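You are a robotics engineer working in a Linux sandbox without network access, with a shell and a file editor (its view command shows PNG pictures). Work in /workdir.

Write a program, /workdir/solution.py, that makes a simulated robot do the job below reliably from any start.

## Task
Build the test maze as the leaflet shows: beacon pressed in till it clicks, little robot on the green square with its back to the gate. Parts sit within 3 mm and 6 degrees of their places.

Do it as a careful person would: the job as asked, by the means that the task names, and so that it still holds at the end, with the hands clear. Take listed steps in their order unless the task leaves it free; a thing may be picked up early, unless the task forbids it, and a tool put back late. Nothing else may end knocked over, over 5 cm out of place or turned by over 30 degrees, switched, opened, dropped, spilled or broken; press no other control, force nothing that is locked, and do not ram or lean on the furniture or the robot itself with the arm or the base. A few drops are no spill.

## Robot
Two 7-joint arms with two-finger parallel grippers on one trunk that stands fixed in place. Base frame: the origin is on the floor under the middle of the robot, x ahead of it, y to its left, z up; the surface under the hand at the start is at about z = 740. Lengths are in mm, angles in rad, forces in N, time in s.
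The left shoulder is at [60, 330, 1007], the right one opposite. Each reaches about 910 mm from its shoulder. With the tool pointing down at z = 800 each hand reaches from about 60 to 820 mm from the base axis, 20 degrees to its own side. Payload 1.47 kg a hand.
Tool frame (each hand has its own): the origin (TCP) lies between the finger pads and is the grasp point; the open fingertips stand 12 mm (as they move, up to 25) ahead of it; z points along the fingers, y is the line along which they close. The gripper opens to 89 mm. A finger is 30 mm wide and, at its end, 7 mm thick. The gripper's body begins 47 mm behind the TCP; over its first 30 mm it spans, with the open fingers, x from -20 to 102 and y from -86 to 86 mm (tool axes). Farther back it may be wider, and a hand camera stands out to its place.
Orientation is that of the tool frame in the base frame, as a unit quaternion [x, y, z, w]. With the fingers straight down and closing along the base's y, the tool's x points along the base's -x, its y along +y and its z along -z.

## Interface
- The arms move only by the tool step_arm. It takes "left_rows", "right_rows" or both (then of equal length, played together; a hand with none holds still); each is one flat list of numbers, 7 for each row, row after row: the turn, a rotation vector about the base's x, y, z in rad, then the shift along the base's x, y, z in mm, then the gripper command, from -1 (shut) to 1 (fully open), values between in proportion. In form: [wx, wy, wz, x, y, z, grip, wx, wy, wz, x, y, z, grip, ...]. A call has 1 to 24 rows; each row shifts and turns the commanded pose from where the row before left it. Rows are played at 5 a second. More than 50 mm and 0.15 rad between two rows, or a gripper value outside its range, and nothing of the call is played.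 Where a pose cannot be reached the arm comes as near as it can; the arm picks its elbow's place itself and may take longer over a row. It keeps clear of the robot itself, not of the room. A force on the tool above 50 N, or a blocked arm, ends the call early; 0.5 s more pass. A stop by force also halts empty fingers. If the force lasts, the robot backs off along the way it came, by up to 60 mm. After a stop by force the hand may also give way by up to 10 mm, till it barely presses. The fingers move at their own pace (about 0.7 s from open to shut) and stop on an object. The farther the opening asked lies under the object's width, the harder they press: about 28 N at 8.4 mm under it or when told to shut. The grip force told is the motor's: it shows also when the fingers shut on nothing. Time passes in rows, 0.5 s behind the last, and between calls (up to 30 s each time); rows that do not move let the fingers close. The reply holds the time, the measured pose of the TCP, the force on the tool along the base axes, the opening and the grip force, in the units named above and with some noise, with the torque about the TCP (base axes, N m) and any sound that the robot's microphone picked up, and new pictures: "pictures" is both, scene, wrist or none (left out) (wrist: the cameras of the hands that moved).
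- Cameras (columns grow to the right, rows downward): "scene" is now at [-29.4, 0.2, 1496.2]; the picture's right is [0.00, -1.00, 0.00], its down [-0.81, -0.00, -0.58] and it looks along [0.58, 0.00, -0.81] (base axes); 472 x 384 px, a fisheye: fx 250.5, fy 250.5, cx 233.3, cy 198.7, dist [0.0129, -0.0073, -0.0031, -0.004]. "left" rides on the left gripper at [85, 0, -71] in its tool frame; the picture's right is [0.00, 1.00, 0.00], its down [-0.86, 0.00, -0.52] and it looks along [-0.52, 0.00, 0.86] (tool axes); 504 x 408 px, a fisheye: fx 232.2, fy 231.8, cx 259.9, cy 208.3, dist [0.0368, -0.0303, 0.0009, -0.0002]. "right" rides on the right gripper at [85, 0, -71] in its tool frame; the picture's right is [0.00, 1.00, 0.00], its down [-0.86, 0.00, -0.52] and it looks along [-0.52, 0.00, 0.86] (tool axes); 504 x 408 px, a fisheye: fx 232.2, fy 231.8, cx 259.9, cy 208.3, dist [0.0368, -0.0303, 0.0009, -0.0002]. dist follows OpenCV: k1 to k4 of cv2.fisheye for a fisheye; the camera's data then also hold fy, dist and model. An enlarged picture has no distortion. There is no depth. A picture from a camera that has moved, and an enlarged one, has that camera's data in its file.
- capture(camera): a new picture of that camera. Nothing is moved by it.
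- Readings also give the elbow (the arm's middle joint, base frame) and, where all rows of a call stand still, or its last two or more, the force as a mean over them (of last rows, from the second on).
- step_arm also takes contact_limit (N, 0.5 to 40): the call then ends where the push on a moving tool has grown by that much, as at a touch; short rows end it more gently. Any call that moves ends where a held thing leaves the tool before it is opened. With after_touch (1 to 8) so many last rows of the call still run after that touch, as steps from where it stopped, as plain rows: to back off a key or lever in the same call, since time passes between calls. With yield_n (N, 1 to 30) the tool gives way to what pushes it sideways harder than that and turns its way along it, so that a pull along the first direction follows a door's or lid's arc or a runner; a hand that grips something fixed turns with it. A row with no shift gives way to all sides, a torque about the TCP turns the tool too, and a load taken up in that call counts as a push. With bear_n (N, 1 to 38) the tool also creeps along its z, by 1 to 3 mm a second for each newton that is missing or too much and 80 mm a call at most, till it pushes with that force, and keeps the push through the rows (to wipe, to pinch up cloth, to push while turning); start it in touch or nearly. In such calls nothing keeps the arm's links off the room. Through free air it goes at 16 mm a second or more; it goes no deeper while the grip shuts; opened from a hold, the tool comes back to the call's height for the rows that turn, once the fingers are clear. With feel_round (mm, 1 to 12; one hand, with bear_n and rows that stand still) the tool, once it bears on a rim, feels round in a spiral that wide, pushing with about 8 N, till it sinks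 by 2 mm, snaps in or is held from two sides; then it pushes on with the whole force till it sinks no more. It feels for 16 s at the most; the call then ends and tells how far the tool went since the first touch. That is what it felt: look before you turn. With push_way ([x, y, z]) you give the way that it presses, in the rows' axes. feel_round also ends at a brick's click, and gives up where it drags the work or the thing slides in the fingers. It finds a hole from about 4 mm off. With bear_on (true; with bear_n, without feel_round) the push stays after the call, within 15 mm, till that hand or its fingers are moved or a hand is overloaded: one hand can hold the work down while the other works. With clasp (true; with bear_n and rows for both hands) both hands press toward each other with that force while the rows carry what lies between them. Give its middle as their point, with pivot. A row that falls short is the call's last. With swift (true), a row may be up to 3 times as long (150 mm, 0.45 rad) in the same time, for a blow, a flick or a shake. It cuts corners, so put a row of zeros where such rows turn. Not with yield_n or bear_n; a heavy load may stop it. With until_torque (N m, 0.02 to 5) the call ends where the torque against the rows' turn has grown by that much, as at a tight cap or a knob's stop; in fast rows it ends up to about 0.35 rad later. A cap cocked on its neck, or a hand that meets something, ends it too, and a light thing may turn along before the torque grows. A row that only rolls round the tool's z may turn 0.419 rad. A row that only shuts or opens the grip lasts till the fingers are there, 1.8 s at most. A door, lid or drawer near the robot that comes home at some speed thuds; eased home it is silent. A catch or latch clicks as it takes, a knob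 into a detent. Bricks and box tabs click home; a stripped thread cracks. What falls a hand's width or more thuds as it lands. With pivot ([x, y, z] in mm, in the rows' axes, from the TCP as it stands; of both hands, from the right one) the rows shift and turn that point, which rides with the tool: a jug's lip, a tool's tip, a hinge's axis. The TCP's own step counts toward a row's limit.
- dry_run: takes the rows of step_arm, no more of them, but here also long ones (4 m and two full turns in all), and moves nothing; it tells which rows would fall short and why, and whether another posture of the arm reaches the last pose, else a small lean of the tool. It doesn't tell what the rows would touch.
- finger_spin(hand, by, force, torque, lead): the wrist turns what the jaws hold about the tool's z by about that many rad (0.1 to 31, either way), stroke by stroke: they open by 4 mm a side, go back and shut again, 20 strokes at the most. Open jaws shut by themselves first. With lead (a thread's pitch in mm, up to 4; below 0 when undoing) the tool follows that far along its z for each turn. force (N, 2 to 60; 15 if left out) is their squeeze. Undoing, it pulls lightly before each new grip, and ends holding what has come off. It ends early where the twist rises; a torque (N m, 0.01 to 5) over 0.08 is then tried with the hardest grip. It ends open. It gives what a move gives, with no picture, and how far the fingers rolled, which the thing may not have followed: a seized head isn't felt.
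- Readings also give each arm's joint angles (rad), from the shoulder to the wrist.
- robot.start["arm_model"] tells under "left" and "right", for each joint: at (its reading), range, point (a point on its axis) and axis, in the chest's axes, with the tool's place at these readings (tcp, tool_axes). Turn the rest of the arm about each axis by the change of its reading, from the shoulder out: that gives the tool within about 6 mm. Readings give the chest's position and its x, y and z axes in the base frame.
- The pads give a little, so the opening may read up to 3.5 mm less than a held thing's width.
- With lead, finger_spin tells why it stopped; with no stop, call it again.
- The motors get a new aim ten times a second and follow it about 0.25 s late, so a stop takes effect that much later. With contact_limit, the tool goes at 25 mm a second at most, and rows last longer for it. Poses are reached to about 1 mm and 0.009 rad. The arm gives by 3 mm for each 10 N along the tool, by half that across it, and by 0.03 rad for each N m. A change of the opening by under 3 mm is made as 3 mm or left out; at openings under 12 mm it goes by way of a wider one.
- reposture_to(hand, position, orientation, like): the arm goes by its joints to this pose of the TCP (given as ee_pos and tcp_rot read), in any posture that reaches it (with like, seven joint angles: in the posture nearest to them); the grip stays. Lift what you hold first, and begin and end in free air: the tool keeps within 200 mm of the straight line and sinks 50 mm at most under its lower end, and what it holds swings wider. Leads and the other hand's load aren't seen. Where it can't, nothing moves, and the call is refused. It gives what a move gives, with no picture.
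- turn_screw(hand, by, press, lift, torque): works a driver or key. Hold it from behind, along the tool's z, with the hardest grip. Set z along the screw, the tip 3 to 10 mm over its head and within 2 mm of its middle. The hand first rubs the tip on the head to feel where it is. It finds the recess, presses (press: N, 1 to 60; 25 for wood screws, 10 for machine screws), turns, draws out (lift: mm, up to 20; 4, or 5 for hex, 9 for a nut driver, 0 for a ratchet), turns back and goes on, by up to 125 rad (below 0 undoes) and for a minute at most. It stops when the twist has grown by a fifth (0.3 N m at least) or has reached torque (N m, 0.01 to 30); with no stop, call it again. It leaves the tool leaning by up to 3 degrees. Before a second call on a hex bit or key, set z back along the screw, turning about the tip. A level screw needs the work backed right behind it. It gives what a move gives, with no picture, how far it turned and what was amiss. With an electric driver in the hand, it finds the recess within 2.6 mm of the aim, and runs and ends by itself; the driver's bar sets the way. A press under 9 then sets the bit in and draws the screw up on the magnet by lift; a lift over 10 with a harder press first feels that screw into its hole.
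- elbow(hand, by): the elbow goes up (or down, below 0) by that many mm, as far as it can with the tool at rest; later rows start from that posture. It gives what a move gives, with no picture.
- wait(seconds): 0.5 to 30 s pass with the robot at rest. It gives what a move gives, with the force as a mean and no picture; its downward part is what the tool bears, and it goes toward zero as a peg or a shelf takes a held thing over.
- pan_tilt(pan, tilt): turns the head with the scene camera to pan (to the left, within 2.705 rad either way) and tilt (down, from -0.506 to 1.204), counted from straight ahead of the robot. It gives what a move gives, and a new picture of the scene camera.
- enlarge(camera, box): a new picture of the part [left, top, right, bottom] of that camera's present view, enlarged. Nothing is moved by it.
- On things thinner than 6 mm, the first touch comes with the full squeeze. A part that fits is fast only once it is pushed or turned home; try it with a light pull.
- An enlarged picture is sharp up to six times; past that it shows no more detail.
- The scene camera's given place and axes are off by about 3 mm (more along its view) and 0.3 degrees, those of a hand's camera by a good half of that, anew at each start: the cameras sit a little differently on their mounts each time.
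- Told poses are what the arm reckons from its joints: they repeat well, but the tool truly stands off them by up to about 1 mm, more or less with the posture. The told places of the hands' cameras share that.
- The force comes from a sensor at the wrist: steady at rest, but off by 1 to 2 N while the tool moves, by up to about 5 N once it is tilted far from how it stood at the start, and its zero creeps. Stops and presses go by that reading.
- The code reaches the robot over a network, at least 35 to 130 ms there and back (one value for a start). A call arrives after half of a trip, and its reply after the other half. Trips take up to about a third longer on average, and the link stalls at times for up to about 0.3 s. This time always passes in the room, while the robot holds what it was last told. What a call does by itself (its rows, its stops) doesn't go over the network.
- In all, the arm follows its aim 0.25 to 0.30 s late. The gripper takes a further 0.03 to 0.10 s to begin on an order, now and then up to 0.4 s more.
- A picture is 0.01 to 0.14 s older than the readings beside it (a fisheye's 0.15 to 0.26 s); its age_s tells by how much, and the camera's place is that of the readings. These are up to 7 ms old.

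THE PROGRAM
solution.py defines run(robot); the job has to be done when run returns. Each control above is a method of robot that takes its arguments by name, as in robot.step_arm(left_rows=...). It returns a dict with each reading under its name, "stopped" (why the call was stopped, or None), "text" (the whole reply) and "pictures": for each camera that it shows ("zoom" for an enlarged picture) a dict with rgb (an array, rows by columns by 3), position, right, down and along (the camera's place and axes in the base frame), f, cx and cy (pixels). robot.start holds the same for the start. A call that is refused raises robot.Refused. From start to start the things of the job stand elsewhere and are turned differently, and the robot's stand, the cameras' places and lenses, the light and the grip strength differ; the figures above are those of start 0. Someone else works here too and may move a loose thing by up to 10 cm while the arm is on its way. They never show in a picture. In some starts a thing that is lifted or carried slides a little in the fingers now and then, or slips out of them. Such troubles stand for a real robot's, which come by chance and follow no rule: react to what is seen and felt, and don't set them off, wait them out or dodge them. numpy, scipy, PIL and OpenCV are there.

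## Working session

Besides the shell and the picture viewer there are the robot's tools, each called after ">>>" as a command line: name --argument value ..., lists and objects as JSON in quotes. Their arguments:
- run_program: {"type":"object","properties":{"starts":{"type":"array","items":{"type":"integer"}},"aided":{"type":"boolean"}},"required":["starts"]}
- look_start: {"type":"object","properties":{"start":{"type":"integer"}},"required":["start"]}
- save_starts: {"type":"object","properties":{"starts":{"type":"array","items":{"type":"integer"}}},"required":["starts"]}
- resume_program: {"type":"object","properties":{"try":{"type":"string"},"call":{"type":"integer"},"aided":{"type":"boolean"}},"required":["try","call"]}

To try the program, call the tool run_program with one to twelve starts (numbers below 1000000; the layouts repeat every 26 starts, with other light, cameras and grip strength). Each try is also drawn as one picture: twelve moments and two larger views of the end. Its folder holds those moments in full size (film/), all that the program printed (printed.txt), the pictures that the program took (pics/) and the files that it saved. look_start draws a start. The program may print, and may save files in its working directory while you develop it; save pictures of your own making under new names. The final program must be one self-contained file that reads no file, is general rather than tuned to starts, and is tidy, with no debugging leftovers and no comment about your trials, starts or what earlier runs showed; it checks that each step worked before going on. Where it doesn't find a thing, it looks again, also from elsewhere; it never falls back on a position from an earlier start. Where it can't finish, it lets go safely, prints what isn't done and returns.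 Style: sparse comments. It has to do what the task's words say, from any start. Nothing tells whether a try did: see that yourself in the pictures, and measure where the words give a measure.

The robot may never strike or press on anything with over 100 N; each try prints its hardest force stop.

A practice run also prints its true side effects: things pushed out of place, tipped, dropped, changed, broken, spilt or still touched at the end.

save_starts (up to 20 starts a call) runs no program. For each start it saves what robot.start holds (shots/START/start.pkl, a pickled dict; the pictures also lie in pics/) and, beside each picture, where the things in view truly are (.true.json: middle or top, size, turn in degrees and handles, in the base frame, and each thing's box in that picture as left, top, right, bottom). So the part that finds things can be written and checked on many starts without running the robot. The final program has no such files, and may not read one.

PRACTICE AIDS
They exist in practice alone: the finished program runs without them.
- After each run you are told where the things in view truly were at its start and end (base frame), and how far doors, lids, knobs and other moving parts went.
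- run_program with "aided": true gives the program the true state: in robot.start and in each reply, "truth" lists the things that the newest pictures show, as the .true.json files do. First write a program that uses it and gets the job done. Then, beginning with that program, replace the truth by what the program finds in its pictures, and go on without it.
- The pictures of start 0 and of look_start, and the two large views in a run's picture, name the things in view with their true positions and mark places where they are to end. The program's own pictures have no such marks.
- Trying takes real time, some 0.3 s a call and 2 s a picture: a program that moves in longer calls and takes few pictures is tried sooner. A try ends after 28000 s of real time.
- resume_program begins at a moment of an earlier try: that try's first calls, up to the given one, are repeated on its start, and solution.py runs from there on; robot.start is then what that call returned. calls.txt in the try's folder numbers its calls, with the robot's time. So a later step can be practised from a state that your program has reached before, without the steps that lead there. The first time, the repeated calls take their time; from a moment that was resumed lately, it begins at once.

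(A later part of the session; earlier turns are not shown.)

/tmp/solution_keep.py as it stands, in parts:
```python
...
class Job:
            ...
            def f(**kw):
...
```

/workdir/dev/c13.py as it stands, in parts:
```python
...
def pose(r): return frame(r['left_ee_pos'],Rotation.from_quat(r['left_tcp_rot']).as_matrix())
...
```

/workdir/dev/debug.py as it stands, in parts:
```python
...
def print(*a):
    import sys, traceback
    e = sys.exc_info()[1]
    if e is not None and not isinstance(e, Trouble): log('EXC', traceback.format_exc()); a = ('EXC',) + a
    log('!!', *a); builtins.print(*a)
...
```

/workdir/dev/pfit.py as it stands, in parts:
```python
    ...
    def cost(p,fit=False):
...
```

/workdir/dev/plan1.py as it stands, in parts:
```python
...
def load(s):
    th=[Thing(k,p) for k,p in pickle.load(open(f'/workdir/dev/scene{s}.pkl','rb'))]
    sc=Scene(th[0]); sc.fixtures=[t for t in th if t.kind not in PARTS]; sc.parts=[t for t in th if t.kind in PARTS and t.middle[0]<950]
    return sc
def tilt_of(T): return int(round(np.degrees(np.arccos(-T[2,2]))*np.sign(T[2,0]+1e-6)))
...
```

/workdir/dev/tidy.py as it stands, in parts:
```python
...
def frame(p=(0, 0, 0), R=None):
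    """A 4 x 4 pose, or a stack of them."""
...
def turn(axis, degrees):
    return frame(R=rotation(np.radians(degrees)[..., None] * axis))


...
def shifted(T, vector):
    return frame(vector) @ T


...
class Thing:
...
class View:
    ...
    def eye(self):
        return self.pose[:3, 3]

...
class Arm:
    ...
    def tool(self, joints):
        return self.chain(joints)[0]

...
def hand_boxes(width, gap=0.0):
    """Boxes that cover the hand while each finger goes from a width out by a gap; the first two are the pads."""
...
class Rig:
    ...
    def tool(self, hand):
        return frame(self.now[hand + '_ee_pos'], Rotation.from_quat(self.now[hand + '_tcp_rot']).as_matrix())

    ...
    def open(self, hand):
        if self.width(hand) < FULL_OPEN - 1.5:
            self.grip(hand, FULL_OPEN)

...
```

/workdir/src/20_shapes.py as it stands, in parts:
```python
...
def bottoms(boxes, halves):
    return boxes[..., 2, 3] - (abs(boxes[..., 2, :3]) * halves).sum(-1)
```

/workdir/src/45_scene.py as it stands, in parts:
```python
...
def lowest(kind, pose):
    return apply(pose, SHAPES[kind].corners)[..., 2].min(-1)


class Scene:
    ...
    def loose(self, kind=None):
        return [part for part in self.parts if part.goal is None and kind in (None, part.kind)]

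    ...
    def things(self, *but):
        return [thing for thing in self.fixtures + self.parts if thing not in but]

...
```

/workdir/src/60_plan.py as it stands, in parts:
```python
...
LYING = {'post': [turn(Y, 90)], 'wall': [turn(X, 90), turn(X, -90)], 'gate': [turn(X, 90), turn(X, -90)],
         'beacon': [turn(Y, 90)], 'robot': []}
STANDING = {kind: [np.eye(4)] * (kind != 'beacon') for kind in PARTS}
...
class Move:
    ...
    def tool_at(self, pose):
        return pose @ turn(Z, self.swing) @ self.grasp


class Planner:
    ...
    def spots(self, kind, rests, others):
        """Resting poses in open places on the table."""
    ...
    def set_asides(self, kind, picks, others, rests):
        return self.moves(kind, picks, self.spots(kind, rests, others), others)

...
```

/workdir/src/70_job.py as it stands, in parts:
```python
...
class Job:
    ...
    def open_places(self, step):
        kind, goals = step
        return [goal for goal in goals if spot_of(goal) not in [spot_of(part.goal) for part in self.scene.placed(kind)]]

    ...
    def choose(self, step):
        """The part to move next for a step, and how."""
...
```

```bash
cd /workdir; cat src/45_scene.py
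```

```text
# ---------------------------------------------------------------- what stands on the table

WALL_RESTS = [np.eye(4), turn(X, 90), turn(X, 180), turn(Y, 90)]
RESTS = {'post': [np.eye(4), turn(Y, 90), turn(Y, 180)], 'wall': WALL_RESTS, 'gate': WALL_RESTS[:2] + WALL_RESTS[3:],
         'beacon': [np.eye(4), turn(Y, 90)],
         'robot': [np.eye(4), turn(X, 109), turn(X, -109), turn(Y, -95), turn(Y, 110.5)]}
SHOWN_BY = {GREY: ('post', 'wall'), RED: ('post', 'wall'), GREEN: ('gate',), YELLOW: ('beacon',), ORANGE: ('beacon',),
            BLUE: ('robot',)}
TABLE_GREY = 0.46


def balance(view):
    """Gains that make the table a neutral middle grey; they are applied to the view."""
    pixels = np.log(view.image[(view.valid > 0.5) & (view.known.max(2) == 0)][::20] + 0.01)
    tints = pixels - pixels[:, 1:2]
    tint = np.median(tints, 0)
    for spread in (0.1, 0.06, 0.04):
        table = norm(tints - tint) <= max(spread, norm(tints - tint).min())
        tint = np.median(tints[table], 0)
    gains = (TABLE_GREY * np.exp(-tint - np.median(pixels[table, 1]))).astype(np.float32)
    view.image *= gains
    return gains


def locate(kind, views, poses, spread, others=()):
    """The best of these poses of a large thing, refined; None if it doesn't fit."""
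    shape, places = SHAPES[kind], apply(poses, SHAPES[kind].middle[None])[:, 0]
    matcher = Matcher(views, places.mean(0), shape.radius + norm(np.ptp(places, axis=0)) / 2, 3.5)
    starts = distinct(matcher.choose(shape, 200, poses[len(poses) // 2]).best(poses)[:100], 5, 4)
    middle = apply(starts[0], shape.middle[None])[0]
    matcher = Matcher(views, middle, shape.radius + 30, 1.5).choose(shape, 400, starts[0], others)
    pose = matcher.best(np.array([matcher.climb(shape, start, (4, 4, 0, 0, 0, 2), 6) for start in starts]))[0]
    pose, _ = refine(shape, pose, views, others, pose, spread, reach=2.5)
    score, most = matcher.rate(pose[None])
    return Thing(kind, pose) if score[0] > 0.35 * most[0] else None


def corner_match(pose, view, others):
    """How well the gate's corners match the green in a view; its tongues are chamfered at the foot only."""
    def greenness(uv):
        red, green, blue = cv2.split(sample(view.image, uv))
        return (green - (red + blue) / 2) / (green + 0.02)

    tongues = np.median(greenness(view.project(apply(pose, combinations((-35.3, 35.3), [0], range(10, 27, 4))))[None]))
    window, total = 0.4 * np.dstack(np.mgrid[-16:17, -16:17]), 0.0
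    for corner in apply(pose, combinations((-35, 35), [0], (3, 33))):
        grain = view.grain(corner)
        uv = view.project(corner) + window / grain
        rays = view.rays(uv).reshape(-1, 3) * grain * view.focal
        near, far = view.eye + 0.98 * rays, apply(inverse(pose), view.eye + 2 * rays)
        seen = view.shows(near, 2) & ~blocked(near, view.eye, box_planes(*boxes_in(others + view.hand)), 0.5)
        green = (ramp(greenness(uv) / max(tongues, 0.06), 0.25, 0.75) - 0.5) * seen.reshape(uv.shape[:2])
        gate = blocked(far, apply(inverse(pose), view.eye[None])[0], SHAPES['gate'].planes, 0).reshape(green.shape)
        matches = cv2.matchTemplate(np.float32(green), np.float32(2 * gate[3:-3, 3:-3] - 1), cv2.TM_CCORR)
        total += matches.max() * 0.16 * min(1, 0.4 / grain) ** 2
    return total


def turned_robot(pose, degrees):
    """The little robot turned about the long axis of its body, which then looks much the same."""
    return pose @ frame(-6.7 * X) @ turn(Z, degrees) @ frame(6.7 * X)


def lowest(kind, pose):
    return apply(pose, SHAPES[kind].corners)[..., 2].min(-1)


class Scene:
    """The fixtures and the parts, as last seen."""

    def __init__(self, board):
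        self.board, self.fixtures, self.parts = board, [board], []
        self.table = board.pose[2, 3] - SLAB
        self.limits = np.array([(250, 950), (-650, 650)])
        self.gate_top, self.handled = Z, set()

    def loose(self, kind=None):
        return [part for part in self.parts if part.goal is None and kind in (None, part.kind)]

    def placed(self, kind=None):
        return [part for part in self.parts if part.goal is not None and kind in (None, part.kind)]

    def lacking(self):
        return [kind for kind, count in PARTS.items() if sum(part.kind == kind for part in self.parts) < count]

    def on_board(self, part):
        return (abs(apply(inverse(self.board.pose), part.middle[None])[0, :2]) < (1.5 * PITCH + 8, 2 * PITCH + 8)).all()

    def move_board(self, pose):
        self.board.pose = pose
        for part in self.placed():
            part.pose = pose @ part.goal

    def things(self, *but):
        return [thing for thing in self.fixtures + self.parts if thing not in but]

    def find_fixtures(self, views):
        x, y, _ = self.board.pose[:3, 3]
        for view in views:
            view.known[:] = 0
            view.mark([self.board] + view.hand)
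        grid = combinations(np.arange(150, 300, 5) + x, np.arange(-252, 253, 7) + y, [self.table + 5], range(-8, 9, 2))
        poses = frame(grid[:, :3]) @ turn(Z, grid[:, 3]) @ turn(Y, 30)
        found = [locate('leaflet', views, poses, (3, 3, 0.3, 0.05, 0.3, 2), self.fixtures)]
        for kind in ('wall holder', 'post holder'):
            grid = combinations(range(-80, 81, 10), range(-420, 421, 7), [0], range(-20, 21, 5))
            poses = frame(grid[:, :3] + (x, y, self.table)) @ turn(Z, grid[:, 3])
            found.append(locate(kind, views, poses, (3, 3, 0.1, 0.03, 0.03, 2)))
            for view in views:
                view.mark(filter(None, found), 3)
        self.fixtures = list({thing.kind: thing for thing in self.fixtures + found if thing}.values())

    def find_edges(self, view):
        """Notes how far the table reaches to either side."""
        colours = colour_maps(blur(view.image, 2))
        plain = (colours.max(2) < 0.3) & (view.valid > 0.5)
        columns = np.flatnonzero(plain.sum(0) > 0.15 * len(plain))
        ends = view.on_level([(columns[-1], 0), (columns[0], 0)], self.table)[:, 1]
        self.limits[1] = ends + (10, -10)

    def support(self, points):
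        """The height of what lies under each point."""
        heights = np.full(len(points), self.table)
        for thing in self.fixtures:
            if thing.kind != 'leaflet':
                box, half = thing.pose @ thing.shape.boxes[0], thing.shape.halves[0]
                over = (abs(apply(inverse(box), points)[:, :2]) < half[:2]).all(1)
                heights[over] = box[2, 3] + half[2]
        return heights

    def gap_under(self, kind, pose):
        """How far a part is above the table, the board or a holder; a peg may be in a hole of the last two."""
        corners = apply(pose, SHAPES[kind].corners)
        support = self.support(corners)
        gap = (corners[:, 2] - support).min()
        holed = kind in ('post', 'beacon') and lean(pose) < 10 and support.min() > self.table + PEG
        return gap + PEG * (holed and gap < -PEG / 2)

    def guesses(self, kind, colour, view, uv, count, rests):
        """Poses of a part that put a spot of this colour on a pixel: in these rests, or else lying anyhow."""
        shape = SHAPES[kind]
        raised = RNG.choice([0, 6, SLAB], count, p=[0.4, 0.2, 0.4]).astype(float)
        if rests:
            odds = np.where(np.arange(len(rests)) < 2, 4, 1)
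            poses = turn(Z, RNG.uniform(0, 360, count)) @ RNG.choice(rests, count, p=odds / odds.sum())
        else:
            poses = frame(R=Rotation.from_quat(RNG.standard_normal((count, 4))).as_matrix())
            raised += RNG.uniform(-HEIGHT, HEIGHT, count).clip(0) * (raised == SLAB)
        spots = shape.spots[shape.spots[:, 7] == colour]
        spots = spots[RNG.choice(len(spots), count, p=spots[:, 6] / spots[:, 6].sum())]
        offsets, normals = ((poses[:, :3, :3] @ spots[:, k:k + 3, None])[..., 0] for k in (0, 3))
        ray, heights = view.rays(uv), offsets[:, 2] - lowest(kind, poses)
        poses[:, :3, 3] = view.eye + ray * ((self.table + raised + heights - view.eye[2]) / ray[2])[:, None] - offsets
        under = self.support(apply(poses, shape.middle[None])[:, 0]) - self.table
        return poses[(normals @ ray < 0.2) & np.where(under > 0, raised >= under - 2, raised <= (0 if rests else 6))]

    def improved(self, kind, guesses, matcher, count, spread):
        """The best few different guesses, each improved, with their scores."""
        shape, trials = SHAPES[kind], []
        poses = matcher.choose(shape, 110).best(guesses)[:400]
        poses = poses[part_clearance(kind, poses, self.things()) > -7]
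        while len(poses) and len(trials) < count:
            pose = matcher.climb(shape, poses[0], spread, 5, 120)
            trials.append((matcher.rate(pose[None])[0][0], kind, pose))
            moves = norm(apply(poses, shape.middle[None])[:, 0] - apply(poses[0], shape.middle[None]))
            alike = (poses[:, :3, :3] * poses[0, :3, :3]).sum(1)[:, 0 if kind == 'robot' else 2:].min(1)
            poses = poses[(moves > 8) | (alike < 0.8)]
        return trials

    def fit(self, kind, pose, views, spread, others):
        """A part fitted from a rough pose, with its score and the share of the most that it could score."""
        shape, part = SHAPES[kind], Thing(kind, pose)
        radius = shape.radius + 3 * spread[0]
        matcher = Matcher(views, part.middle, radius, 0.9)
        patches = [patch for patch in (view.patch(part.middle, radius, 0.2) for view in views) if patch]
        if not matcher.layers:
            return part
        eye = max(patches, key=lambda patch: self.visible(part, patch, others) / patch.grain(part.middle)).eye

        def best_from(starts, play):
            fits = []
            for start in starts:
                fitted, share = refine(shape, start, patches, others, start, play)
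                score, most = matcher.choose(shape, 250, fitted, others).rate(fitted[None])
                fits.append(((score[0] / most[0] + share) / 2, score[0], fitted))
            return max(fits, key=lambda fit: fit[0])

        climbed = matcher.choose(shape, 120, pose, others).climb(shape, pose, spread, 6, 200)
        best = best_from((pose, climbed), (2, 2, 2, 3, 3, 5))
        level = self.grounded(kind, self.upright(kind, best[2]), eye)
        if level is not None:
            climbed = matcher.choose(shape, 120, level, others).climb(shape, level, (1.5, 1.5, 0, 0, 0, 3), 4, 120)
            resting = best_from((level, climbed), (2, 2, 0.4, 0.1, 0.1, 5))
            propped = part_clearance(kind, shifted(resting[2], 5 * Z)[None], others)[0] < 1.5
            if resting[0] > best[0] - (0.04 if propped else 0.2):
                best = resting
        part.quality, part.score, pose = best
        grounded = self.grounded(kind, pose, eye)
        part.pose = pose if grounded is None or abs(grounded - pose)[2, 3] < 1 else grounded
        if part_clearance(kind, part.pose[None], others)[0] > 3:
            afloat, tipping = self.gap_under(kind, part.pose) > 3, level is None and kind != 'robot'
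            part.quality *= 0.5 if afloat else 0.7 if tipping else 1.0
        if kind == 'beacon':
            part.pose = min(twins(kind, part.pose), key=lambda twin: twin[2, 0])
        if kind == 'gate':
            part.pose = self.right_way_up(part.pose, patches, others)
        return part

    def right_way_up(self, pose, views, others):
        """The gate's pose, turned over if its tongues say so; where they don't tell, as it was before."""
        poses = np.array([pose, pose @ frame(HEIGHT * Z) @ turn(X, 180)])
        matches = [sum(corner_match(pose, view, others) for view in views) for pose in poses]
        expected = 1.2 * self.gate_top + (0.5 if 'gate' in self.handled else 3.5) * Z
        return poses[(matches + poses[:, :3, 2] @ expected).argmax()]

    @staticmethod
    def upright(kind, pose):
        """The pose turned level, if that changes it little."""
        ups = {'beacon': [Z, unit(pose[2, :3] * (1, 1, 0))], 'robot': [rest[2, :3] for rest in RESTS['robot']]}
        ups = ups.get(kind, [Z, -Z, X, -X, Y, -Y])
        up = pose[:3, :3] @ max(ups, key=lambda u: pose[2, :3] @ u)
        if up[2] < np.cos(np.radians(25)):
            return None
        return nudged(pose, np.r_[0, 0, 0, unit(np.cross(up, Z)) * np.arccos(min(up[2], 1))],
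                      apply(pose, SHAPES[kind].middle[None])[0])

    def grounded(self, kind, pose, eye):
        """The pose moved along the line of sight until it touches the ground, if the eye could mistake the two."""
        if pose is None:
            return None
        sight = eye - apply(pose, SHAPES[kind].middle[None])[0]
        shift = -self.gap_under(kind, pose) * sight / max(sight[2], 1)
        return shifted(pose, shift) if norm(shift) < 1.5 + 0.035 * norm(sight) else None

    def explain(self, colour, view, uv, views):
        """The part that best accounts for a colour at a pixel, if any does."""
        matcher, parts = Matcher(views, view.on_level(uv, self.table + 25), 95, 1.6), []

        def consider(kind, pose):
            part = self.fit(kind, pose, views, (1.5, 1.5, 2, 4, 4, 4), self.things())
            if part.quality > (0.5 if colour == GREY else 0.28) and part.score > 120 and self.plausible(part):
                parts.append(part)

        def search(kinds, count, few, rests):
            spread, trials = (3, 3, 2, 4, 4, 8) if rests else (3, 3, 3, 10, 10, 10), []
            for kind in kinds:
                guesses = self.guesses(kind, colour, view, uv, count, rests and RESTS[kind][rests])
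                trials += self.improved(kind, guesses, matcher, few, spread)
            trials.sort(key=lambda trial: -trial[0])
            for score, kind, pose in trials[:few]:
                if score > max(50, 0.7 * trials[0][0]):
                    consider(kind, pose)
            return trials[0][0] if trials else 0

        def best():
            return max(parts, key=lambda part: part.score * part.quality ** 2, default=None)

        def wanting():
            return not parts or best().quality < 0.65

        # The little robot hides much of itself, so each of its rests gets its own search.
        if colour == BLUE:
            promise = max(search(['robot'], 5000, 2, slice(i, i + 1)) for i in range(len(RESTS['robot'])))
        else:
            promise = search(SHOWN_BY[colour], 8000, 3, slice(None))
            if parts and wanting():
                search([best().kind], 12000, 4, slice(None))
        if promise > 120 and wanting():
            search([kind for kind in SHOWN_BY[colour] if kind in self.lacking()], 30000, 5, None)
        if parts and colour == BLUE:
            for pose in turned_robot(best().pose, np.array([90, 180, 270])):
                consider('robot', pose)
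        return best()

    def plausible(self, part):
        """Whether a part is over the table and isn't inside something else."""
        place = part.middle[:2]
        body = (part.pose @ part.shape.boxes[:1])[None]
        return (((self.limits[:, 0] < place) & (place < self.limits[:, 1])).all()
                and lowest(part.kind, part.pose) > self.table - 5
                and clearance(body, part.shape.halves[0], self.things(part))[0] > -5)

    def discover(self, views, held=(), within=None):
        """Adds parts for the colours that no known thing accounts for."""
        for view in views:
            view.known[:] = 0
            view.mark(self.things() + view.hand + list(held), 2.5)
        found, tried = [], []
        for colours, least in (((BLUE, YELLOW, GREEN, ORANGE), 0.45), ((RED,), 0.6), ((RED,), 0.22), ((GREY,), 0.6)):
            for view in views:
                for colour, uv in self.peaks(view, colours, least):
                    point = view.on_level(uv, self.table + 25)
                    known = view.known[int(uv[1]), int(uv[0]), colour]
                    again = any(norm(point - p) < 14 and c == colour and v is view for c, v, p in tried)
                    if known or again or (within and not within(point)):
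                        continue
                    tried.append((colour, view, point))
                    part = self.explain(colour, view, uv, views)
                    if part:
                        self.parts.append(part)
                        found.append(part)
                        for other in views:
                            other.mark([part], 2.5)
        return found

    def visible(self, thing, view, others):
        """The share of a thing's near side that a view shows."""
        shape, eye = thing.shape, apply(inverse(thing.pose), view.eye[None])[0]
        spots = shape.spots[::max(1, len(shape.spots) // 300)]
        points = spots[((eye - spots[:, :3]) * spots[:, 3:6]).sum(1) > 0, :3]
        if not view.shows(apply(thing.pose, points)).any():
            return 0.0
        return in_sight(shape, thing.pose, points[~blocked(points, eye, shape.planes, -0.02)], view, others).mean()

    def follow_fixtures(self, view, held):
        """Puts the fixtures where a close view has them."""
        for thing in self.fixtures:
            shape, others = thing.shape, self.things(thing) + list(held)
            if thing.kind != 'leaflet' and self.visible(thing, view, others) > 0.12:
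                matcher = Matcher([view], thing.middle, shape.radius, 1.0).choose(shape, 300, thing.pose, others)
                pose = matcher.climb(shape, thing.pose, (2, 2, 0, 0, 0, 0), 4, 100)
                pose, share = refine(shape, pose, [view], others, thing.pose, (1, 1, 0.01, 0.01, 0.01, 0.1))
                if share > 0.5:
                    thing.pose = pose
        self.move_board(self.board.pose)

    def follow_board(self, views, held=(), search=2.5):
        """Where some views from one place have the board; None if it doesn't show well."""
        board, shape, others = self.board, self.board.shape, self.parts + list(held)
        matcher = Matcher(views, board.middle, shape.radius, 1.0).choose(shape, 400, board.pose, others)
        steps = np.linspace(-2 * search, 2 * search, 13)
        pose = matcher.best(shifted(board.pose, combinations(steps, steps, [0])))[0]
        pose = matcher.climb(shape, pose, (search / 3, search / 3, search, 0, 0, 0.2), 5, 120,
                             sight_axes(board.middle - views[0].eye, Y))
        fits = [refine(shape, start, views, others, start, (3, 3, 3, 0.3, 0.3, 0.4)) for start in (board.pose, pose)]
        pose, share = max(fits, key=lambda fit: fit[1])
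        log('  board', (pose - board.pose)[:3, 3], np.degrees(difference(pose, board.pose)[1]), '%.2f %.2f' % (fits[0][1], fits[1][1]))
        return pose if share > 0.45 else None

    def seated(self, part, goal, views):
        """Whether some views show a part in its place, and not raised or back to front."""
        place, others, shape = self.board.pose @ goal, self.things(part), part.shape
        matcher = Matcher(views, apply(place, shape.middle[None])[0], shape.radius + 45, 0.5)
        # Only the little robot is free to slide; it stands level, and its edges show less well.
        free = part.kind == 'robot'
        play, slack, least = ((2, 2, 0.05, 0.05, 0.05, 2), 1.4, 0.3) if free else ((1, 1, 1, 1.5, 1.5, 2), 2.5, 0.45)
        spread = np.multiply(play, (0.7, 0.7, 2, 0.67, 0.67, 0.5))
        pose = matcher.choose(shape, 250, place, others, tint=0.2).climb(shape, place, spread)
        fits = [refine(shape, start, views, others, place, play, reach=1.0) for start in (place, pose)]
        pose, share = fits[int(fits[1][1] > fits[0][1] + 0.05)]
        off, turned = misfit(part.kind, pose, place)
        raised = shifted(pose, np.r_[0, 4:41][:, None] * Z)
        rating, *rivals = np.divide(*matcher.choose(shape, 250, pose, others).rate(raised))
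        if free:
            back = turned_robot(pose, 180)
            rivals += list(np.divide(*matcher.choose(shape, 250, back, others).rate(back[None])))
        log(' placed', part.kind, (pose - place)[:3, 3], '%.1f %.1f' % (off, turned), '%.2f %.2f' % (fits[0][1], fits[1][1]), 'all %.2f rival %.2f' % (rating, max(rivals)))
        return share > least and off < slack and turned < 4.5 and rating > max(0.45, *rivals)

    def update(self, view, point, radius, held=()):
        """Brings the loose parts round a point up to date from a close view: refitted, gone or newly seen."""
        def within(place):
            return norm((place - point)[:2]) < radius + 25 and unit(view.eye - place)[2] > 0.3

        self.follow_fixtures(view, held)
        for gate in self.loose('gate'):
            self.gate_top = gate.pose[:3, 2]
        seen, doubtful = [], []
        for part in self.loose():
            others = self.things(part) + list(held)
            share = self.visible(part, view, others)
            if share > 0.35 and within(part.middle):
                view.known[:] = 0
                view.mark(others + view.hand, 1.0)
                again = self.fit(part.kind, part.pose, [view], (2.5, 2.5, 1, 2, 2, 4), others)
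                if again.quality > 0.3:
                    part.pose, part.quality = again.pose, again.quality
                    seen.append(part)
                if again.quality < 0.65:
                    doubtful.append((part, again.quality > 0.4 or share < 0.6))
        self.parts = [part for part in self.parts if part not in dict(doubtful)]
        found = self.discover([view], held, within)
        for part, credible in doubtful:
            heirs = [new for new in found if norm(new.middle - part.middle) < 20]
            for heir in heirs:
                heir.misses = part.misses
                if part in seen and heir.kind == part.kind and heir.quality < part.quality:
                    heir.pose, heir.quality = part.pose, part.quality
            if credible and not heirs:
                self.parts.append(part)

    def peaks(self, view, colours, least):
        """Pixels in the middle of unexplained patches of these colours, the strongest first."""
        centre = view.on_level(view.size / 2, self.table)
        coarse = view.patch(centre, 3000, 1.3)
        evidence, found = np.maximum(coarse.evidence(), 0), []
        grain = coarse.grain(centre)
        for colour in colours:
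            strength = blur(evidence[..., colour], 3.2 / grain) * (evidence[..., colour] > 0.5)
            for v, u in np.argwhere((strength > least) & (strength >= grown(strength, int(10 / grain)))):
                uv = (np.array([u, v]) - coarse.centre) * view.focal / coarse.focal + view.centre
                x, y, _ = view.on_level(uv, self.table + 15)
                if self.limits[0, 0] < x < self.limits[0, 1] and self.limits[1, 0] < y < self.limits[1, 1]:
                    found.append((strength[v, u], colour, np.clip(uv, 0, view.size - 1)))
        return [peak[1:] for peak in sorted(found, key=lambda peak: -peak[0])]
```

```bash
cd /workdir; cat dev/plan1.py; cat > dev/t1002.py <<'E'
exec(open("/workdir/dev/plan2.py").read().rsplit("if __name__",1)[0])
for s in list(range(13))+[17,19,23]:
    sc=load(s); print(s, sc.board.pose[:3,3], [(f.kind,f.pose[:2,3].round()) for f in sc.fixtures[1:]])
E
OMP_NUM_THREADS=1 python3 dev/t1002.py
```

```text
exec(open('/workdir/dev/lib.py').read())
start=pickle.load(open('/workdir/shots/0/start.pkl','rb'))
arms={h:Arm(h,start) for h in HANDS}
def pointing_down(position, yaw, tilt=0): return frame(position) @ turn(Z, yaw) @ turn(Y, 180 + tilt)
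parked={h:arms[h].postures(pointing_down((230,480*arms[h].side,1120),90*arms[h].side)[None])[0][0] for h in HANDS}
WALLS=[((0,1),(1,1)),((2,0),(2,1)),((2,1),(2,2)),((1,2),(2,2)),((1,2),(1,3)),((2,3),(2,4))]
def load(s):
    th=[Thing(k,p) for k,p in pickle.load(open(f'/workdir/dev/scene{s}.pkl','rb'))]
    sc=Scene(th[0]); sc.fixtures=[t for t in th if t.kind not in PARTS]; sc.parts=[t for t in th if t.kind in PARTS and t.middle[0]<950]
    return sc
def tilt_of(T): return int(round(np.degrees(np.arccos(-T[2,2]))*np.sign(T[2,0]+1e-6)))
if __name__=='__main__':
  for s in map(int,sys.argv[1:]):
    sc=load(s); pl=Planner(arms,sc,parked); B=sc.board.pose
    goals=[('post',frame(node(*n))) for n in sorted(HOLES,key=lambda n:n[1])]+[('beacon',frame(SOCKET))]+[('wall',slot(*l)) for l in WALLS]+[('robot',frame(START)),('gate',slot(*GATEWAY))]
    print('layout',s)
    for kind,g in goals:
        loose=sorted([p for p in sc.parts if p.kind==kind and p.goal is None],key=lambda p:-p.middle[1])
        if not loose: print('  no',kind); continue
        p=loose[0]; t=time.time()
        mv,c=pl.route(p,B@g,sc.things(p))
        pose=p.pose; d=[]
        for m in mv:
            d.append('%s w%d %d>%d c%.1f'%(m.hand[0],m.width,tilt_of(pose@m.grasp),tilt_of(m.target@m.grasp),m.cost)); pose=m.target
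        print('  %-26s lean %3d t %4.1f'%(p,lean(p.pose),time.time()-t),' | '.join(d) or 'NONE',flush=True)
        p.pose=B@g; p.goal=1
0 [615.   0. 755.] [('leaflet', array([806., 120.])), ('wall holder', array([ 614., -301.])), ('post holder', array([599., 300.]))]
1 [615.   0. 755.] [('leaflet', array([791.,  26.])), ('wall holder', array([ 614., -299.])), ('post holder', array([599., 300.]))]
2 [615.   0. 755.] [('leaflet', array([807.,  58.])), ('wall holder', array([ 613., -301.])), ('post holder', array([599., 300.]))]
3 [665.  50. 755.] [('leaflet', array([839.,  80.])), ('wall holder', array([ 663., -251.])), ('post holder', array([649., 350.]))]
4 [615. -50. 755.] [('leaflet', array([811., -50.])), ('wall holder', array([ 614., -350.])), ('post holder', array([599., 250.]))]
5 [615.   0. 755.] [('leaflet', array([811.,  16.])), ('wall holder', array([ 614., -301.])), ('post holder', array([599., 300.]))]
6 [615. 100. 755.] [('leaflet', array([793., 145.])), ('wall holder', array([ 614., -200.])), ('post holder', array([599., 400.]))]
7 [615.  50. 755.] [('leaflet', array([813., 119.])), ('wall holder', array([ 614., -250.])), ('post holder', array([599., 350.]))]
8 [615.   0. 755.] [('leaflet', array([811.,  -0.])), ('wall holder', array([ 614., -300.])), ('post holder', array([599., 300.]))]
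9 [615. -50. 755.] [('leaflet', array([785.,  -7.])), ('wall holder', array([ 613., -350.])), ('post holder', array([599., 250.]))]
10 [615.   0. 755.] [('leaflet', array([814.,   3.])), ('wall holder', array([ 613., -300.])), ('post holder', array([599., 300.]))]
11 [ 615. -100.  755.] [('leaflet', array([ 805., -122.])), ('wall holder', array([ 614., -400.])), ('post holder', array([599., 200.]))]
12 [615.  50. 755.] [('leaflet', array([807.,  96.])), ('wall holder', array([ 614., -251.])), ('post holder', array([599., 350.]))]
17 [616.48   1.06 754.11] [('leaflet', array([807.,  -2.])), ('wall holder', array([ 615., -300.])), ('post holder', array([600., 301.]))]
19 [666.32 -49.69 753.64] [('leaflet', array([858., -98.])), ('wall holder', array([ 664., -349.])), ('post holder', array([651., 250.]))]
23 [716.22  99.22 753.94] [('leaflet', array([920., 102.])), ('wall holder', array([ 716., -201.])), ('post holder', array([699., 399.]))]
```

```bash
cd /workdir; cat > dev/t1002.py <<'E'
exec(open("/workdir/dev/plan2.py").read().rsplit("if __name__",1)[0])
def setup(s,pose,open_i=3,kind='wall'):
    sc=load(s); sc.parts=[]; job=Job(R); job.scene=sc; job.planner=Planner(arms,sc,parked)
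    ws=[g for k,gs in job.steps for g in gs if k=='wall']
    for k,gs in job.steps[:4]:
        for g in gs:
            if g is ws[open_i]: continue
            p=Thing(k,sc.board.pose@g); p.goal=g; sc.parts.append(p)
    pose=shifted(pose,(sc.table-lowest(kind,pose))*Z)
    sc.parts.append(Thing(kind,pose)); return job
if __name__=='__main__':
  for i in range(6):
    job=setup(12,frame((552,-426,750))@turn(Z,-94)@turn(X,180),i)
    step=next(filter(job.open_places,job.steps)); print(job.open_places(step)[0][:3,3]); t=time.time()
    try:
        p,mv=job.choose(step); pose=p.pose; d=[]
        for m in mv:
            d.append('%s w%d s%d %d>%d c%.1f'%(m.hand[0],m.width,m.swing,tilt_of(m.tool_at(pose)),tilt_of(m.target@m.grasp),m.cost)); pose=m.target
        print(d,time.time()-t)
    except Trouble as e: print(e,time.time()-t)
E
OMP_NUM_THREADS=1 python3 dev/t1002.py
```

```text
[ 42. 126.   0.]
no way was found to bring a wall 1.6523773670196533
[-84.  84.   0.]
no way was found to bring a wall 1.6350736618041992
[42. 42.  0.]
no way was found to bring a wall 1.6351284980773926
[0. 0. 0.]
no way was found to bring a wall 1.769507646560669
[-42. -42.   0.]
no way was found to bring a wall 1.673628807067871
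[  42. -126.    0.]
no way was found to bring a wall 1.4590084552764893
```

```bash
cd /workdir; cat > dev/t1002b.py <<'E'
exec(open("/workdir/dev/t1002.py").read().rsplit("if __name__",1)[0])
job=setup(12,frame((552,-426,750))@turn(Z,-94)@turn(X,180),3)
sc,pl=job.scene,job.planner; part=sc.loose()[0]; others=sc.things(part)
picks=pl.picks(part,others); print(len(picks), np.unique(picks.width,return_counts=True), picks.cost.min(), np.isfinite(picks.ease).sum(0))
for w in np.unique(picks.width):
    b=picks[picks.width==w]; print(w, sorted(set(tilt_of(t) for t in b.tool)))
for rests in (STANDING,LYING):
    mv=pl.set_asides('wall',picks,others,rests['wall']); print(len(mv),[(m.width,round(m.cost,1)) for m in mv[:5]])
print(pl.spots('wall',[np.eye(4)],others)[::12,:3,3])
E
OMP_NUM_THREADS=1 python3 dev/t1002b.py; cat src/40_arm.py
```

```text
5572 (array([10, 74]), array([3564, 2008])) 0.1542857142857142 [   0 5572]
10 [-50, -45, -40, -35, -30, -25, -20, -15, -10, -5, 0, 5, 10, 15, 20, 25, 30, 35, 40, 45, 50, 55, 60, 65, 70]
74 [-45, -40, -35, -30, -25, -20, -15, -10, -5, 0, 5, 10, 15, 20, 25, 30, 35, 40, 45, 50, 55, 60, 65, 70]
0 []
0 []
[[ 350.    0.  740.]
 [ 350. -150.  740.]
 [ 350.  150.  740.]
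 [ 375.  300.  740.]
 [ 350. -300.  740.]
 [ 425. -425.  740.]]
# ---------------------------------------------------------------- the arm and the hand

UPPER, FORE, WRIST = np.array([52.5, 0, 293]), np.array([-77.5, 0, 342.5]), np.array([-76, 0, 246.8])
FULL_OPEN = 89.0


def spin(axis, angles):
    c, s = np.cos(angles), np.sin(angles)
    R = np.zeros(np.shape(angles) + (3, 3))
    i, j = (axis + 1) % 3, (axis + 2) % 3
    R[..., axis, axis], R[..., i, i], R[..., j, j], R[..., j, i], R[..., i, j] = 1, c, c, s, -s
    return R


class Arm:
    """Kinematics of one arm. The left arm's roll joints count the other way round."""

    def __init__(self, hand, start):
        model = start['arm_model'][hand]
        self.side = 1 if hand == 'left' else -1
        self.signs = np.array([-self.side, 1] * 3 + [-self.side])
        self.shoulder = np.array(model['point'][0]) + start['chest position']
        self.low, self.high = np.array(model['range']).T

    def chain(self, joints):
        """The tool's pose, and each joint's axis and a point on it."""
        q = joints * self.signs
        R, p = np.eye(3), np.broadcast_to(self.shoulder, q.shape[:-1] + (3,))
        axes, points = [], []
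        for i, link in enumerate((None, None, UPPER, FORE, None, WRIST, None)):
            axis = 1 if i % 2 else 2
            R = R @ spin(axis, q[..., i])
            axes.append(R[..., axis] * self.signs[i])
            points.append(p)
            if link is not None:
                p = p + R @ link
        return frame(p, R @ spin(2, np.pi)), np.stack(axes, -2), np.stack(points, -2)

    def tool(self, joints):
        return self.chain(joints)[0]

    def margin(self, joints):
        """How far a posture is from the joints' limits, from stretched and from folded."""
        limits = np.minimum(joints - self.low, self.high - joints).min(-1)
        return np.minimum(limits, np.minimum(joints[..., 3] - 0.42, 2.95 - joints[..., 3]))

    def postures(self, tools):
        """The best posture for each tool pose and its cost, which is infinite out of reach."""
        q7 = np.linspace(-2.85, 2.85, 77)
        R6 = tools[:, None, :3, :3] @ spin(2, -np.pi - q7)
        reach = tools[:, None, :3, 3] - R6 @ WRIST - self.shoulder
        length, pivot = norm(reach), R6[..., 1]
        cosine = (length ** 2 - UPPER @ UPPER - FORE @ FORE) / (2 * norm(UPPER) * norm(FORE))
        q4 = np.arccos(np.clip(cosine, -1, 1)) + np.arctan2(UPPER[0], UPPER[2]) - np.arctan2(FORE[0], FORE[2])
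        local = spin(1, -q4) @ UPPER + FORE
        flat = reach - (reach * pivot).sum(-1, keepdims=True) * pivot
        share = local[..., 2] / norm(flat)
        possible = (abs(cosine) < 1) & (abs(share) < 1)
        rest = np.sqrt(np.maximum(1 - share ** 2, 0))
        options, costs = [], []
        for swing in (-1, 1):
            forearm = unit(flat) * share[..., None] + swing * rest[..., None] * np.cross(pivot, unit(flat))
            across = unit((reach - local[..., 2:] * forearm) * np.sign(local[..., :1]))
            R4 = np.stack([across, np.cross(forearm, across), forearm], -1)
            R3, wrist = R4 @ spin(1, -q4), np.swapaxes(R4, -1, -2) @ R6
            q5 = np.arctan2(-wrist[..., 0, 1], wrist[..., 1, 1])
            q6 = np.arctan2(-wrist[..., 2, 0], wrist[..., 2, 2])
            elbow = R3 @ UPPER
            for flip in (-1, 1):
                q = np.stack([np.arctan2(flip * R3[..., 1, 2], flip * R3[..., 0, 2]),
                              flip * np.arccos(np.clip(R3[..., 2, 2], -1, 1)),
                              np.arctan2(flip * R3[..., 2, 1], -flip * R3[..., 2, 0]),
                              q4, q5, q6, np.broadcast_to(q7, q4.shape)], -1) * self.signs
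                margin = self.margin(q)
                cost = (0.12 * q[..., 0] ** 2 + 0.25 * q[..., 2] ** 2 + 0.12 * q[..., 4] ** 2 + 0.03 * q[..., 6] ** 2
                        + 3 * ramp(margin, 0.55, 0.15) ** 2 + 0.8 * ramp(q6, 0.35, -0.3)
                        + 2 * ramp(elbow[..., 2], 150, -100))
                options.append(q)
                costs.append(np.where(possible & (margin > 0.15) & (elbow[..., 2] > -50), cost, np.inf))
        options, costs = np.concatenate(options, 1), np.concatenate(costs, 1)
        best, rows = costs.argmin(1), np.arange(len(tools))
        return options[rows, best], costs[rows, best]

    def follow(self, joints, tools, steps=8):
        """Where the joints go when the tool moves straight to other poses; and whether it gets there."""
        start = self.tool(joints)
        shift, spin_by = difference(tools, start)
        fine = np.ones(len(joints), bool)
        for share in np.r_[np.arange(1, steps + 1) / steps, 1, 1]:
            aim = frame(start[:, :3, 3] + share * shift, rotation(share * spin_by) @ start[:, :3, :3])
            tool, axes, points = self.chain(joints)
            J = np.concatenate([np.cross(axes, tool[:, None, :3, 3] - points) / 300, axes], -1)
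            offset, twist = difference(aim, tool)
            error = np.concatenate([offset / 300, twist], -1)[..., None]
            change = (J @ np.linalg.solve(np.swapaxes(J, 1, 2) @ J + 1e-4 * np.eye(6), error))[..., 0]
            joints = joints + np.clip(change, -0.3, 0.3)
            fine &= self.margin(joints) > 0.1
        return joints, fine & (norm(difference(tools, self.tool(joints))[0]) < 0.5)

    def spheres(self, joints):
        """Centres and radii of spheres that cover the arm from the elbow to the flange."""
        tool, axes, points = self.chain(joints)
        elbow, wrist = points[..., 3, :], points[..., 4, :]
        flange = [tool[..., :3, 3] - back * tool[..., :3, 2] for back in (185, 225, 260)]
        centres = [elbow + share * (wrist - elbow) for share in (0, 0.25, 0.5, 0.75, 1)] + flange
        centres += [(wrist + flange[-1]) / 2, elbow + 65 * self.side * axes[..., 3, :]]
        return np.stack(centres, -2), np.array([75, 90, 80, 75, 70, 48, 50, 52, 60, 70])


def fingertip(width):
    """How far the fingertips stand ahead of the grasp point."""
    return np.sqrt(55 ** 2 - (width / 2 - 9) ** 2) - 30.04


PAD_LENGTH, PAD_HALF = 38.0, 15.5
HAND_BODY = [(span(23), span(52), (-85, -46)), (span(32), span(52), (-125, -85)), (span(38), span(48), (-170, -125)),
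             ((-58, -33), span(18), (-126, -84)), ((72, 103), span(23), (-102, -60)), ((30, 80), span(16), (-130, -84))]


def hand_boxes(width, gap=0.0):
    """Boxes that cover the hand while each finger goes from a width out by a gap; the first two are the pads."""
    near, far = width / 2, min(width / 2 + gap, FULL_OPEN / 2)
    front, back = fingertip(2 * near), fingertip(2 * far)
    finger = [(span(PAD_HALF), (near, far + 7), (back - PAD_LENGTH, front)),
              (span(9), (near + 7, far + 13.5), (back - 42, front - 7.5)),
              (span(15.5), (near + 2, far + 20), (back - 58, front - 38)),
              (span(7.5), (near + 12, far + 33), (back - 75, front - 50)),
              (span(7.5), (near + 25, max(far + 42, 62)), (back - 100, front - 64))]
    return boxes_of(*[(x, np.multiply(ys, s), z) for x, ys, z in finger for s in (-1, 1)], *HAND_BODY)


class Hand:
    """The parts of the hand that hide things from its camera."""
    kind = 'hand'

    def __init__(self, pose, width):
        self.pose, self.shape = pose, self
        self.boxes, self.halves = (part[:11] for part in hand_boxes(width))
        self.middle = pose[:3, 3]

    @property
    def solids(self):
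        extents = self.boxes[:, :3, 3, None] + self.halves[..., None] * (-1, 1)
        return [block(*extent, PLAIN) for extent in extents]
```

```bash
cd /workdir; cat > dev/t1002b.py <<'E'
exec(open("/workdir/dev/t1002.py").read().rsplit("if __name__",1)[0])
job=setup(12,frame((552,-426,750))@turn(Z,-94)@turn(X,180),3)
sc,pl=job.scene,job.planner; part=sc.loose()[0]; others=sc.things(part)
picks=pl.picks(part,others)
for rest in LYING['wall']+STANDING['wall']:
    T=frame((400,-200,0))@rest; T=shifted(T,(sc.table-lowest('wall',T))*Z)
    tools=T@picks.grasp
    for w in (10,74):
        ok=(picks.width==w)&(tools[:,2,2]<-0.22)
        if not ok.any(): print(w,'none'); continue
        boxes,halves=hand_boxes(w); gaps=bottoms(tools[ok][:,None]@boxes,halves)-sc.table
        pads,body=gaps[:,:4].min(1),gaps[:,4:].min(1)
        o=np.argsort(-np.minimum(pads,body))[:6]
        print(w,ok.sum(),[(tilt_of(picks.tool[ok][i]),tilt_of(tools[ok][i]),round(pads[i],1),round(body[i],1),round(picks.cost[ok][i],1)) for i in o])
E
OMP_NUM_THREADS=1 python3 dev/t1002b.py; sed -n 1,140p src/20_shapes.py
```

```text
10 none
74 754 [(60, -30, np.float64(1.3), np.float64(24.4), np.float64(4.2)), (60, -30, np.float64(1.3), np.float64(24.4), np.float64(4.5)), (60, -30, np.float64(1.3), np.float64(24.4), np.float64(4.5)), (-40, 50, np.float64(1.1), np.float64(25.6), np.float64(6.3)), (-40, 50, np.float64(1.1), np.float64(25.6), np.float64(7.5)), (-40, 50, np.float64(1.1), np.float64(25.6), np.float64(6.5))]
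10 none
74 632 [(-40, 50, np.float64(1.1), np.float64(25.6), np.float64(6.5)), (-40, 50, np.float64(1.1), np.float64(25.6), np.float64(6.3)), (-40, 50, np.float64(1.1), np.float64(25.6), np.float64(6.7)), (-40, 50, np.float64(1.1), np.float64(25.6), np.float64(7.5)), (-35, 55, np.float64(0.3), np.float64(22.1), np.float64(5.6)), (-35, 55, np.float64(0.3), np.float64(22.1), np.float64(6.1))]
10 none
74 none
# ---------------------------------------------------------------- shapes

GREY, RED, GREEN, YELLOW, ORANGE, BLUE, WOOD, DARK, PLAIN = range(9)
PITCH, SLAB, HEIGHT, PEG = 84.0, 15.0, 36.0, 10.0


class Solid:
    """A convex piece with one colour, and perhaps another on top."""

    def __init__(self, points, colour, top=None):
        self.points = np.array(points, float)
        planes = ConvexHull(self.points).equations
        self.planes = planes[np.unique(planes.round(4) + 0.0, axis=0, return_index=True)[1]]
        on = abs(self.planes[:, :3] @ self.points.T + self.planes[:, 3:]) < 1e-4
        self.faces, self.edges = [], []
        for plane, mask in zip(self.planes, on):
            normal, corners = plane[:3], self.points[mask]
            spokes = corners - corners.mean(0)
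            order = np.argsort(np.arctan2(np.cross(spokes[0], spokes) @ normal, spokes @ spokes[0]))
            self.faces.append((corners[order], normal, top if top is not None and normal[2] > 0.99 else colour))
        for i, j in itertools.combinations(range(len(on)), 2):
            ends = self.points[on[i] & on[j]]
            if len(ends) >= 2:
                along = ends @ np.cross(self.planes[i, :3], self.planes[j, :3])
                self.edges.append((ends[[along.argmin(), along.argmax()]], self.planes[i, :3], self.planes[j, :3]))


def ring(x, y, z):
    return [(a, b, z) for a in x for b in y]


def block(x, y, z, colour, top=None):
    return Solid(ring(x, y, z[0]) + ring(x, y, z[1]), colour, top)


def prism(corners, z, colour):
    return Solid([(x, y, h) for x, y in corners for h in z], colour)


def lathe(profile, colour, T=np.eye(4), sides=36):
    angles = np.arange(sides) * 2 * np.pi / sides
    points = [(r * np.cos(a), r * np.sin(a), z) for r, z in profile for a in angles]
    return Solid(apply(T, np.array(points)), colour)


def span(half, middle=0.0):
    return middle - half, middle + half


def boxes_of(*extents):
    """Boxes, given by their x, y and z ranges, as poses and half sizes."""
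    extents = np.sort(np.array(extents, float), -1)
    return frame(extents.mean(-1)), (extents[..., 1] - extents[..., 0]) / 2


class Shape:
    """Convex solids, sampled along their edges and over their faces, and boxes that bound them."""

    def __init__(self, solids, extents, spacing=2.0):
        self.solids = solids
        self.boxes, self.halves = boxes_of(*extents)
        self.corners = np.vstack([s.points for s in solids])
        self.middle = (self.corners.min(0) + self.corners.max(0)) / 2
        self.radius = norm(self.corners - self.middle).max()
        count = max(len(s.planes) for s in solids)
        self.planes = np.array([s.planes[np.arange(count) % len(s.planes)] for s in solids])
        edges, spots = [], []
        for solid in solids:
            for (a, b), left, right in solid.edges:
                n = max(1, round(norm(b - a) / spacing))
                for t in (np.arange(n) + 0.5) / n:
                    edges.append([*(a + t * (b - a)), *unit(b - a), *left, *right, norm(b - a) / n])
            for corners, normal, colour in solid.faces:
                if colour < DARK:
                    spots += [[*p, *normal, area, colour] for p, area in face_spots(corners, normal, 2 * spacing)]
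        edges, spots = np.array(edges), np.array(spots).reshape(-1, 8)
        self.edges = edges[~self.inside(edges[:, :3] + 0.03 * unit(edges[:, 6:9] + edges[:, 9:12]))]
        self.spots = spots[~self.inside(spots[:, :3] + 0.03 * spots[:, 3:6])]

    def inside(self, points):
        inside = np.zeros(len(points), bool)
        for solid in self.solids:
            inside |= (points @ solid.planes[:, :3].T + solid.planes[:, 3]).max(1) < -0.005
        return inside


def face_spots(corners, normal, spacing):
    sides = np.roll(corners, -1, 0) - corners
    u = unit(sides[norm(sides).argmax()])
    axes = np.array([u, np.cross(normal, u)])
    flat = (corners - corners[0]) @ axes.T
    low, size = flat.min(0), np.ptp(flat, axis=0)
    counts = np.maximum(1, np.round(size / spacing)).astype(int)
    grid = (np.indices(counts).reshape(2, -1).T + 0.5) / counts * size + low
    points = corners[0] + grid @ axes
    keep = (np.cross(sides, points[:, None] - corners) @ normal).min(1) > -1e-6
    return [(p, size.prod() / counts.prod()) for p in points[keep]]


def post_solids(x=0.0, y=0.0, peg=True):
    solids = [block(span(4.5, x), span(4.5, y), (0, 35), GREY, RED)]
    for a, b in itertools.product((-1, 1), repeat=2):
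        wide = (x + 2.4 * a, x + 8 * a), (y + 2.4 * b, y + 8 * b)
        narrow = (x + 3.5 * a, x + 8 * a), (y + 3.5 * b, y + 8 * b)
        solids.append(Solid(ring(*wide, 0) + ring(*wide, 34.8) + ring(*narrow, HEIGHT), GREY))
    if peg:
        solids.append(Solid(ring(span(5), span(5), 0) + ring(span(5), span(5), -8.5)
                            + ring(span(3.5), span(3.5), -PEG), GREY))
    return solids


def wall_shape(side, top):
    solids = [block(span(33.4), span(5), (0, HEIGHT), side, top)]
    for a in (-1, 1):
        solids.append(Solid(ring((33.4 * a, 37 * a), span(2), 34.7) + ring((33.4 * a, 37 * a), span(2), 5.2)
                            + ring((33.4 * a, 34.5 * a), span(1), 1.2), side))
    return Shape(solids, [(span(33.4), span(5), (0, HEIGHT)), (span(37), span(2), (0, HEIGHT))])


def beacon_shape():
    return Shape([lathe([(11.1, 0), (11.9, 0.8), (11.9, 46.6), (11.1, 47.4)], YELLOW),
                  lathe([(9.35, 47.4), (9.35, 55), (7.2, 60), (3.7, 62)], ORANGE, sides=20),
                  lathe([(4.8, 0), (4.8, -7.3), (3, -9.8)], DARK, sides=12)],
                 [(span(12), span(12), (0, 47.5)), (span(9), span(9), (47.5, 62)), (span(5), span(5), (-PEG, 0))])


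def robot_shape():
    plate = [(x, y * s) for x, y in ((-25.5, 16), (13.7, 16), (25.5, 8)) for s in (-1, 1)]
    solids = [block((-21.5, 8.2), span(11.8), (5, 51.2), BLUE), prism(plate, (3.4, 5), BLUE),
              block((-19.7, -8.2), span(4), (51.2, 52), GREY),
              prism([(-8.2, -10.3), (-8.2, 10.3), (6.4, 0)], (51.2, 52), GREY)]
    for s in (-1, 1):
        solids.append(lathe([(11, -2.3), (11, 2.3)], DARK, frame((-8.5, 19.7 * s, 11)) @ turn(X, 90), 16))
        sensor = apply(frame((17.3, 6.6 * s, 0)) @ turn(Z, 22 * s), combinations(span(3.2), span(2.3), (5, 11)))
        solids.append(Solid(sensor, DARK))
    return Shape(solids, [((-21.7, 8.3), span(12), (0, 52)), (span(11, -8.5), span(22.5), (0, 22)),
                          (span(25.5), span(16), (0, 9))])


def node(row, column):
```

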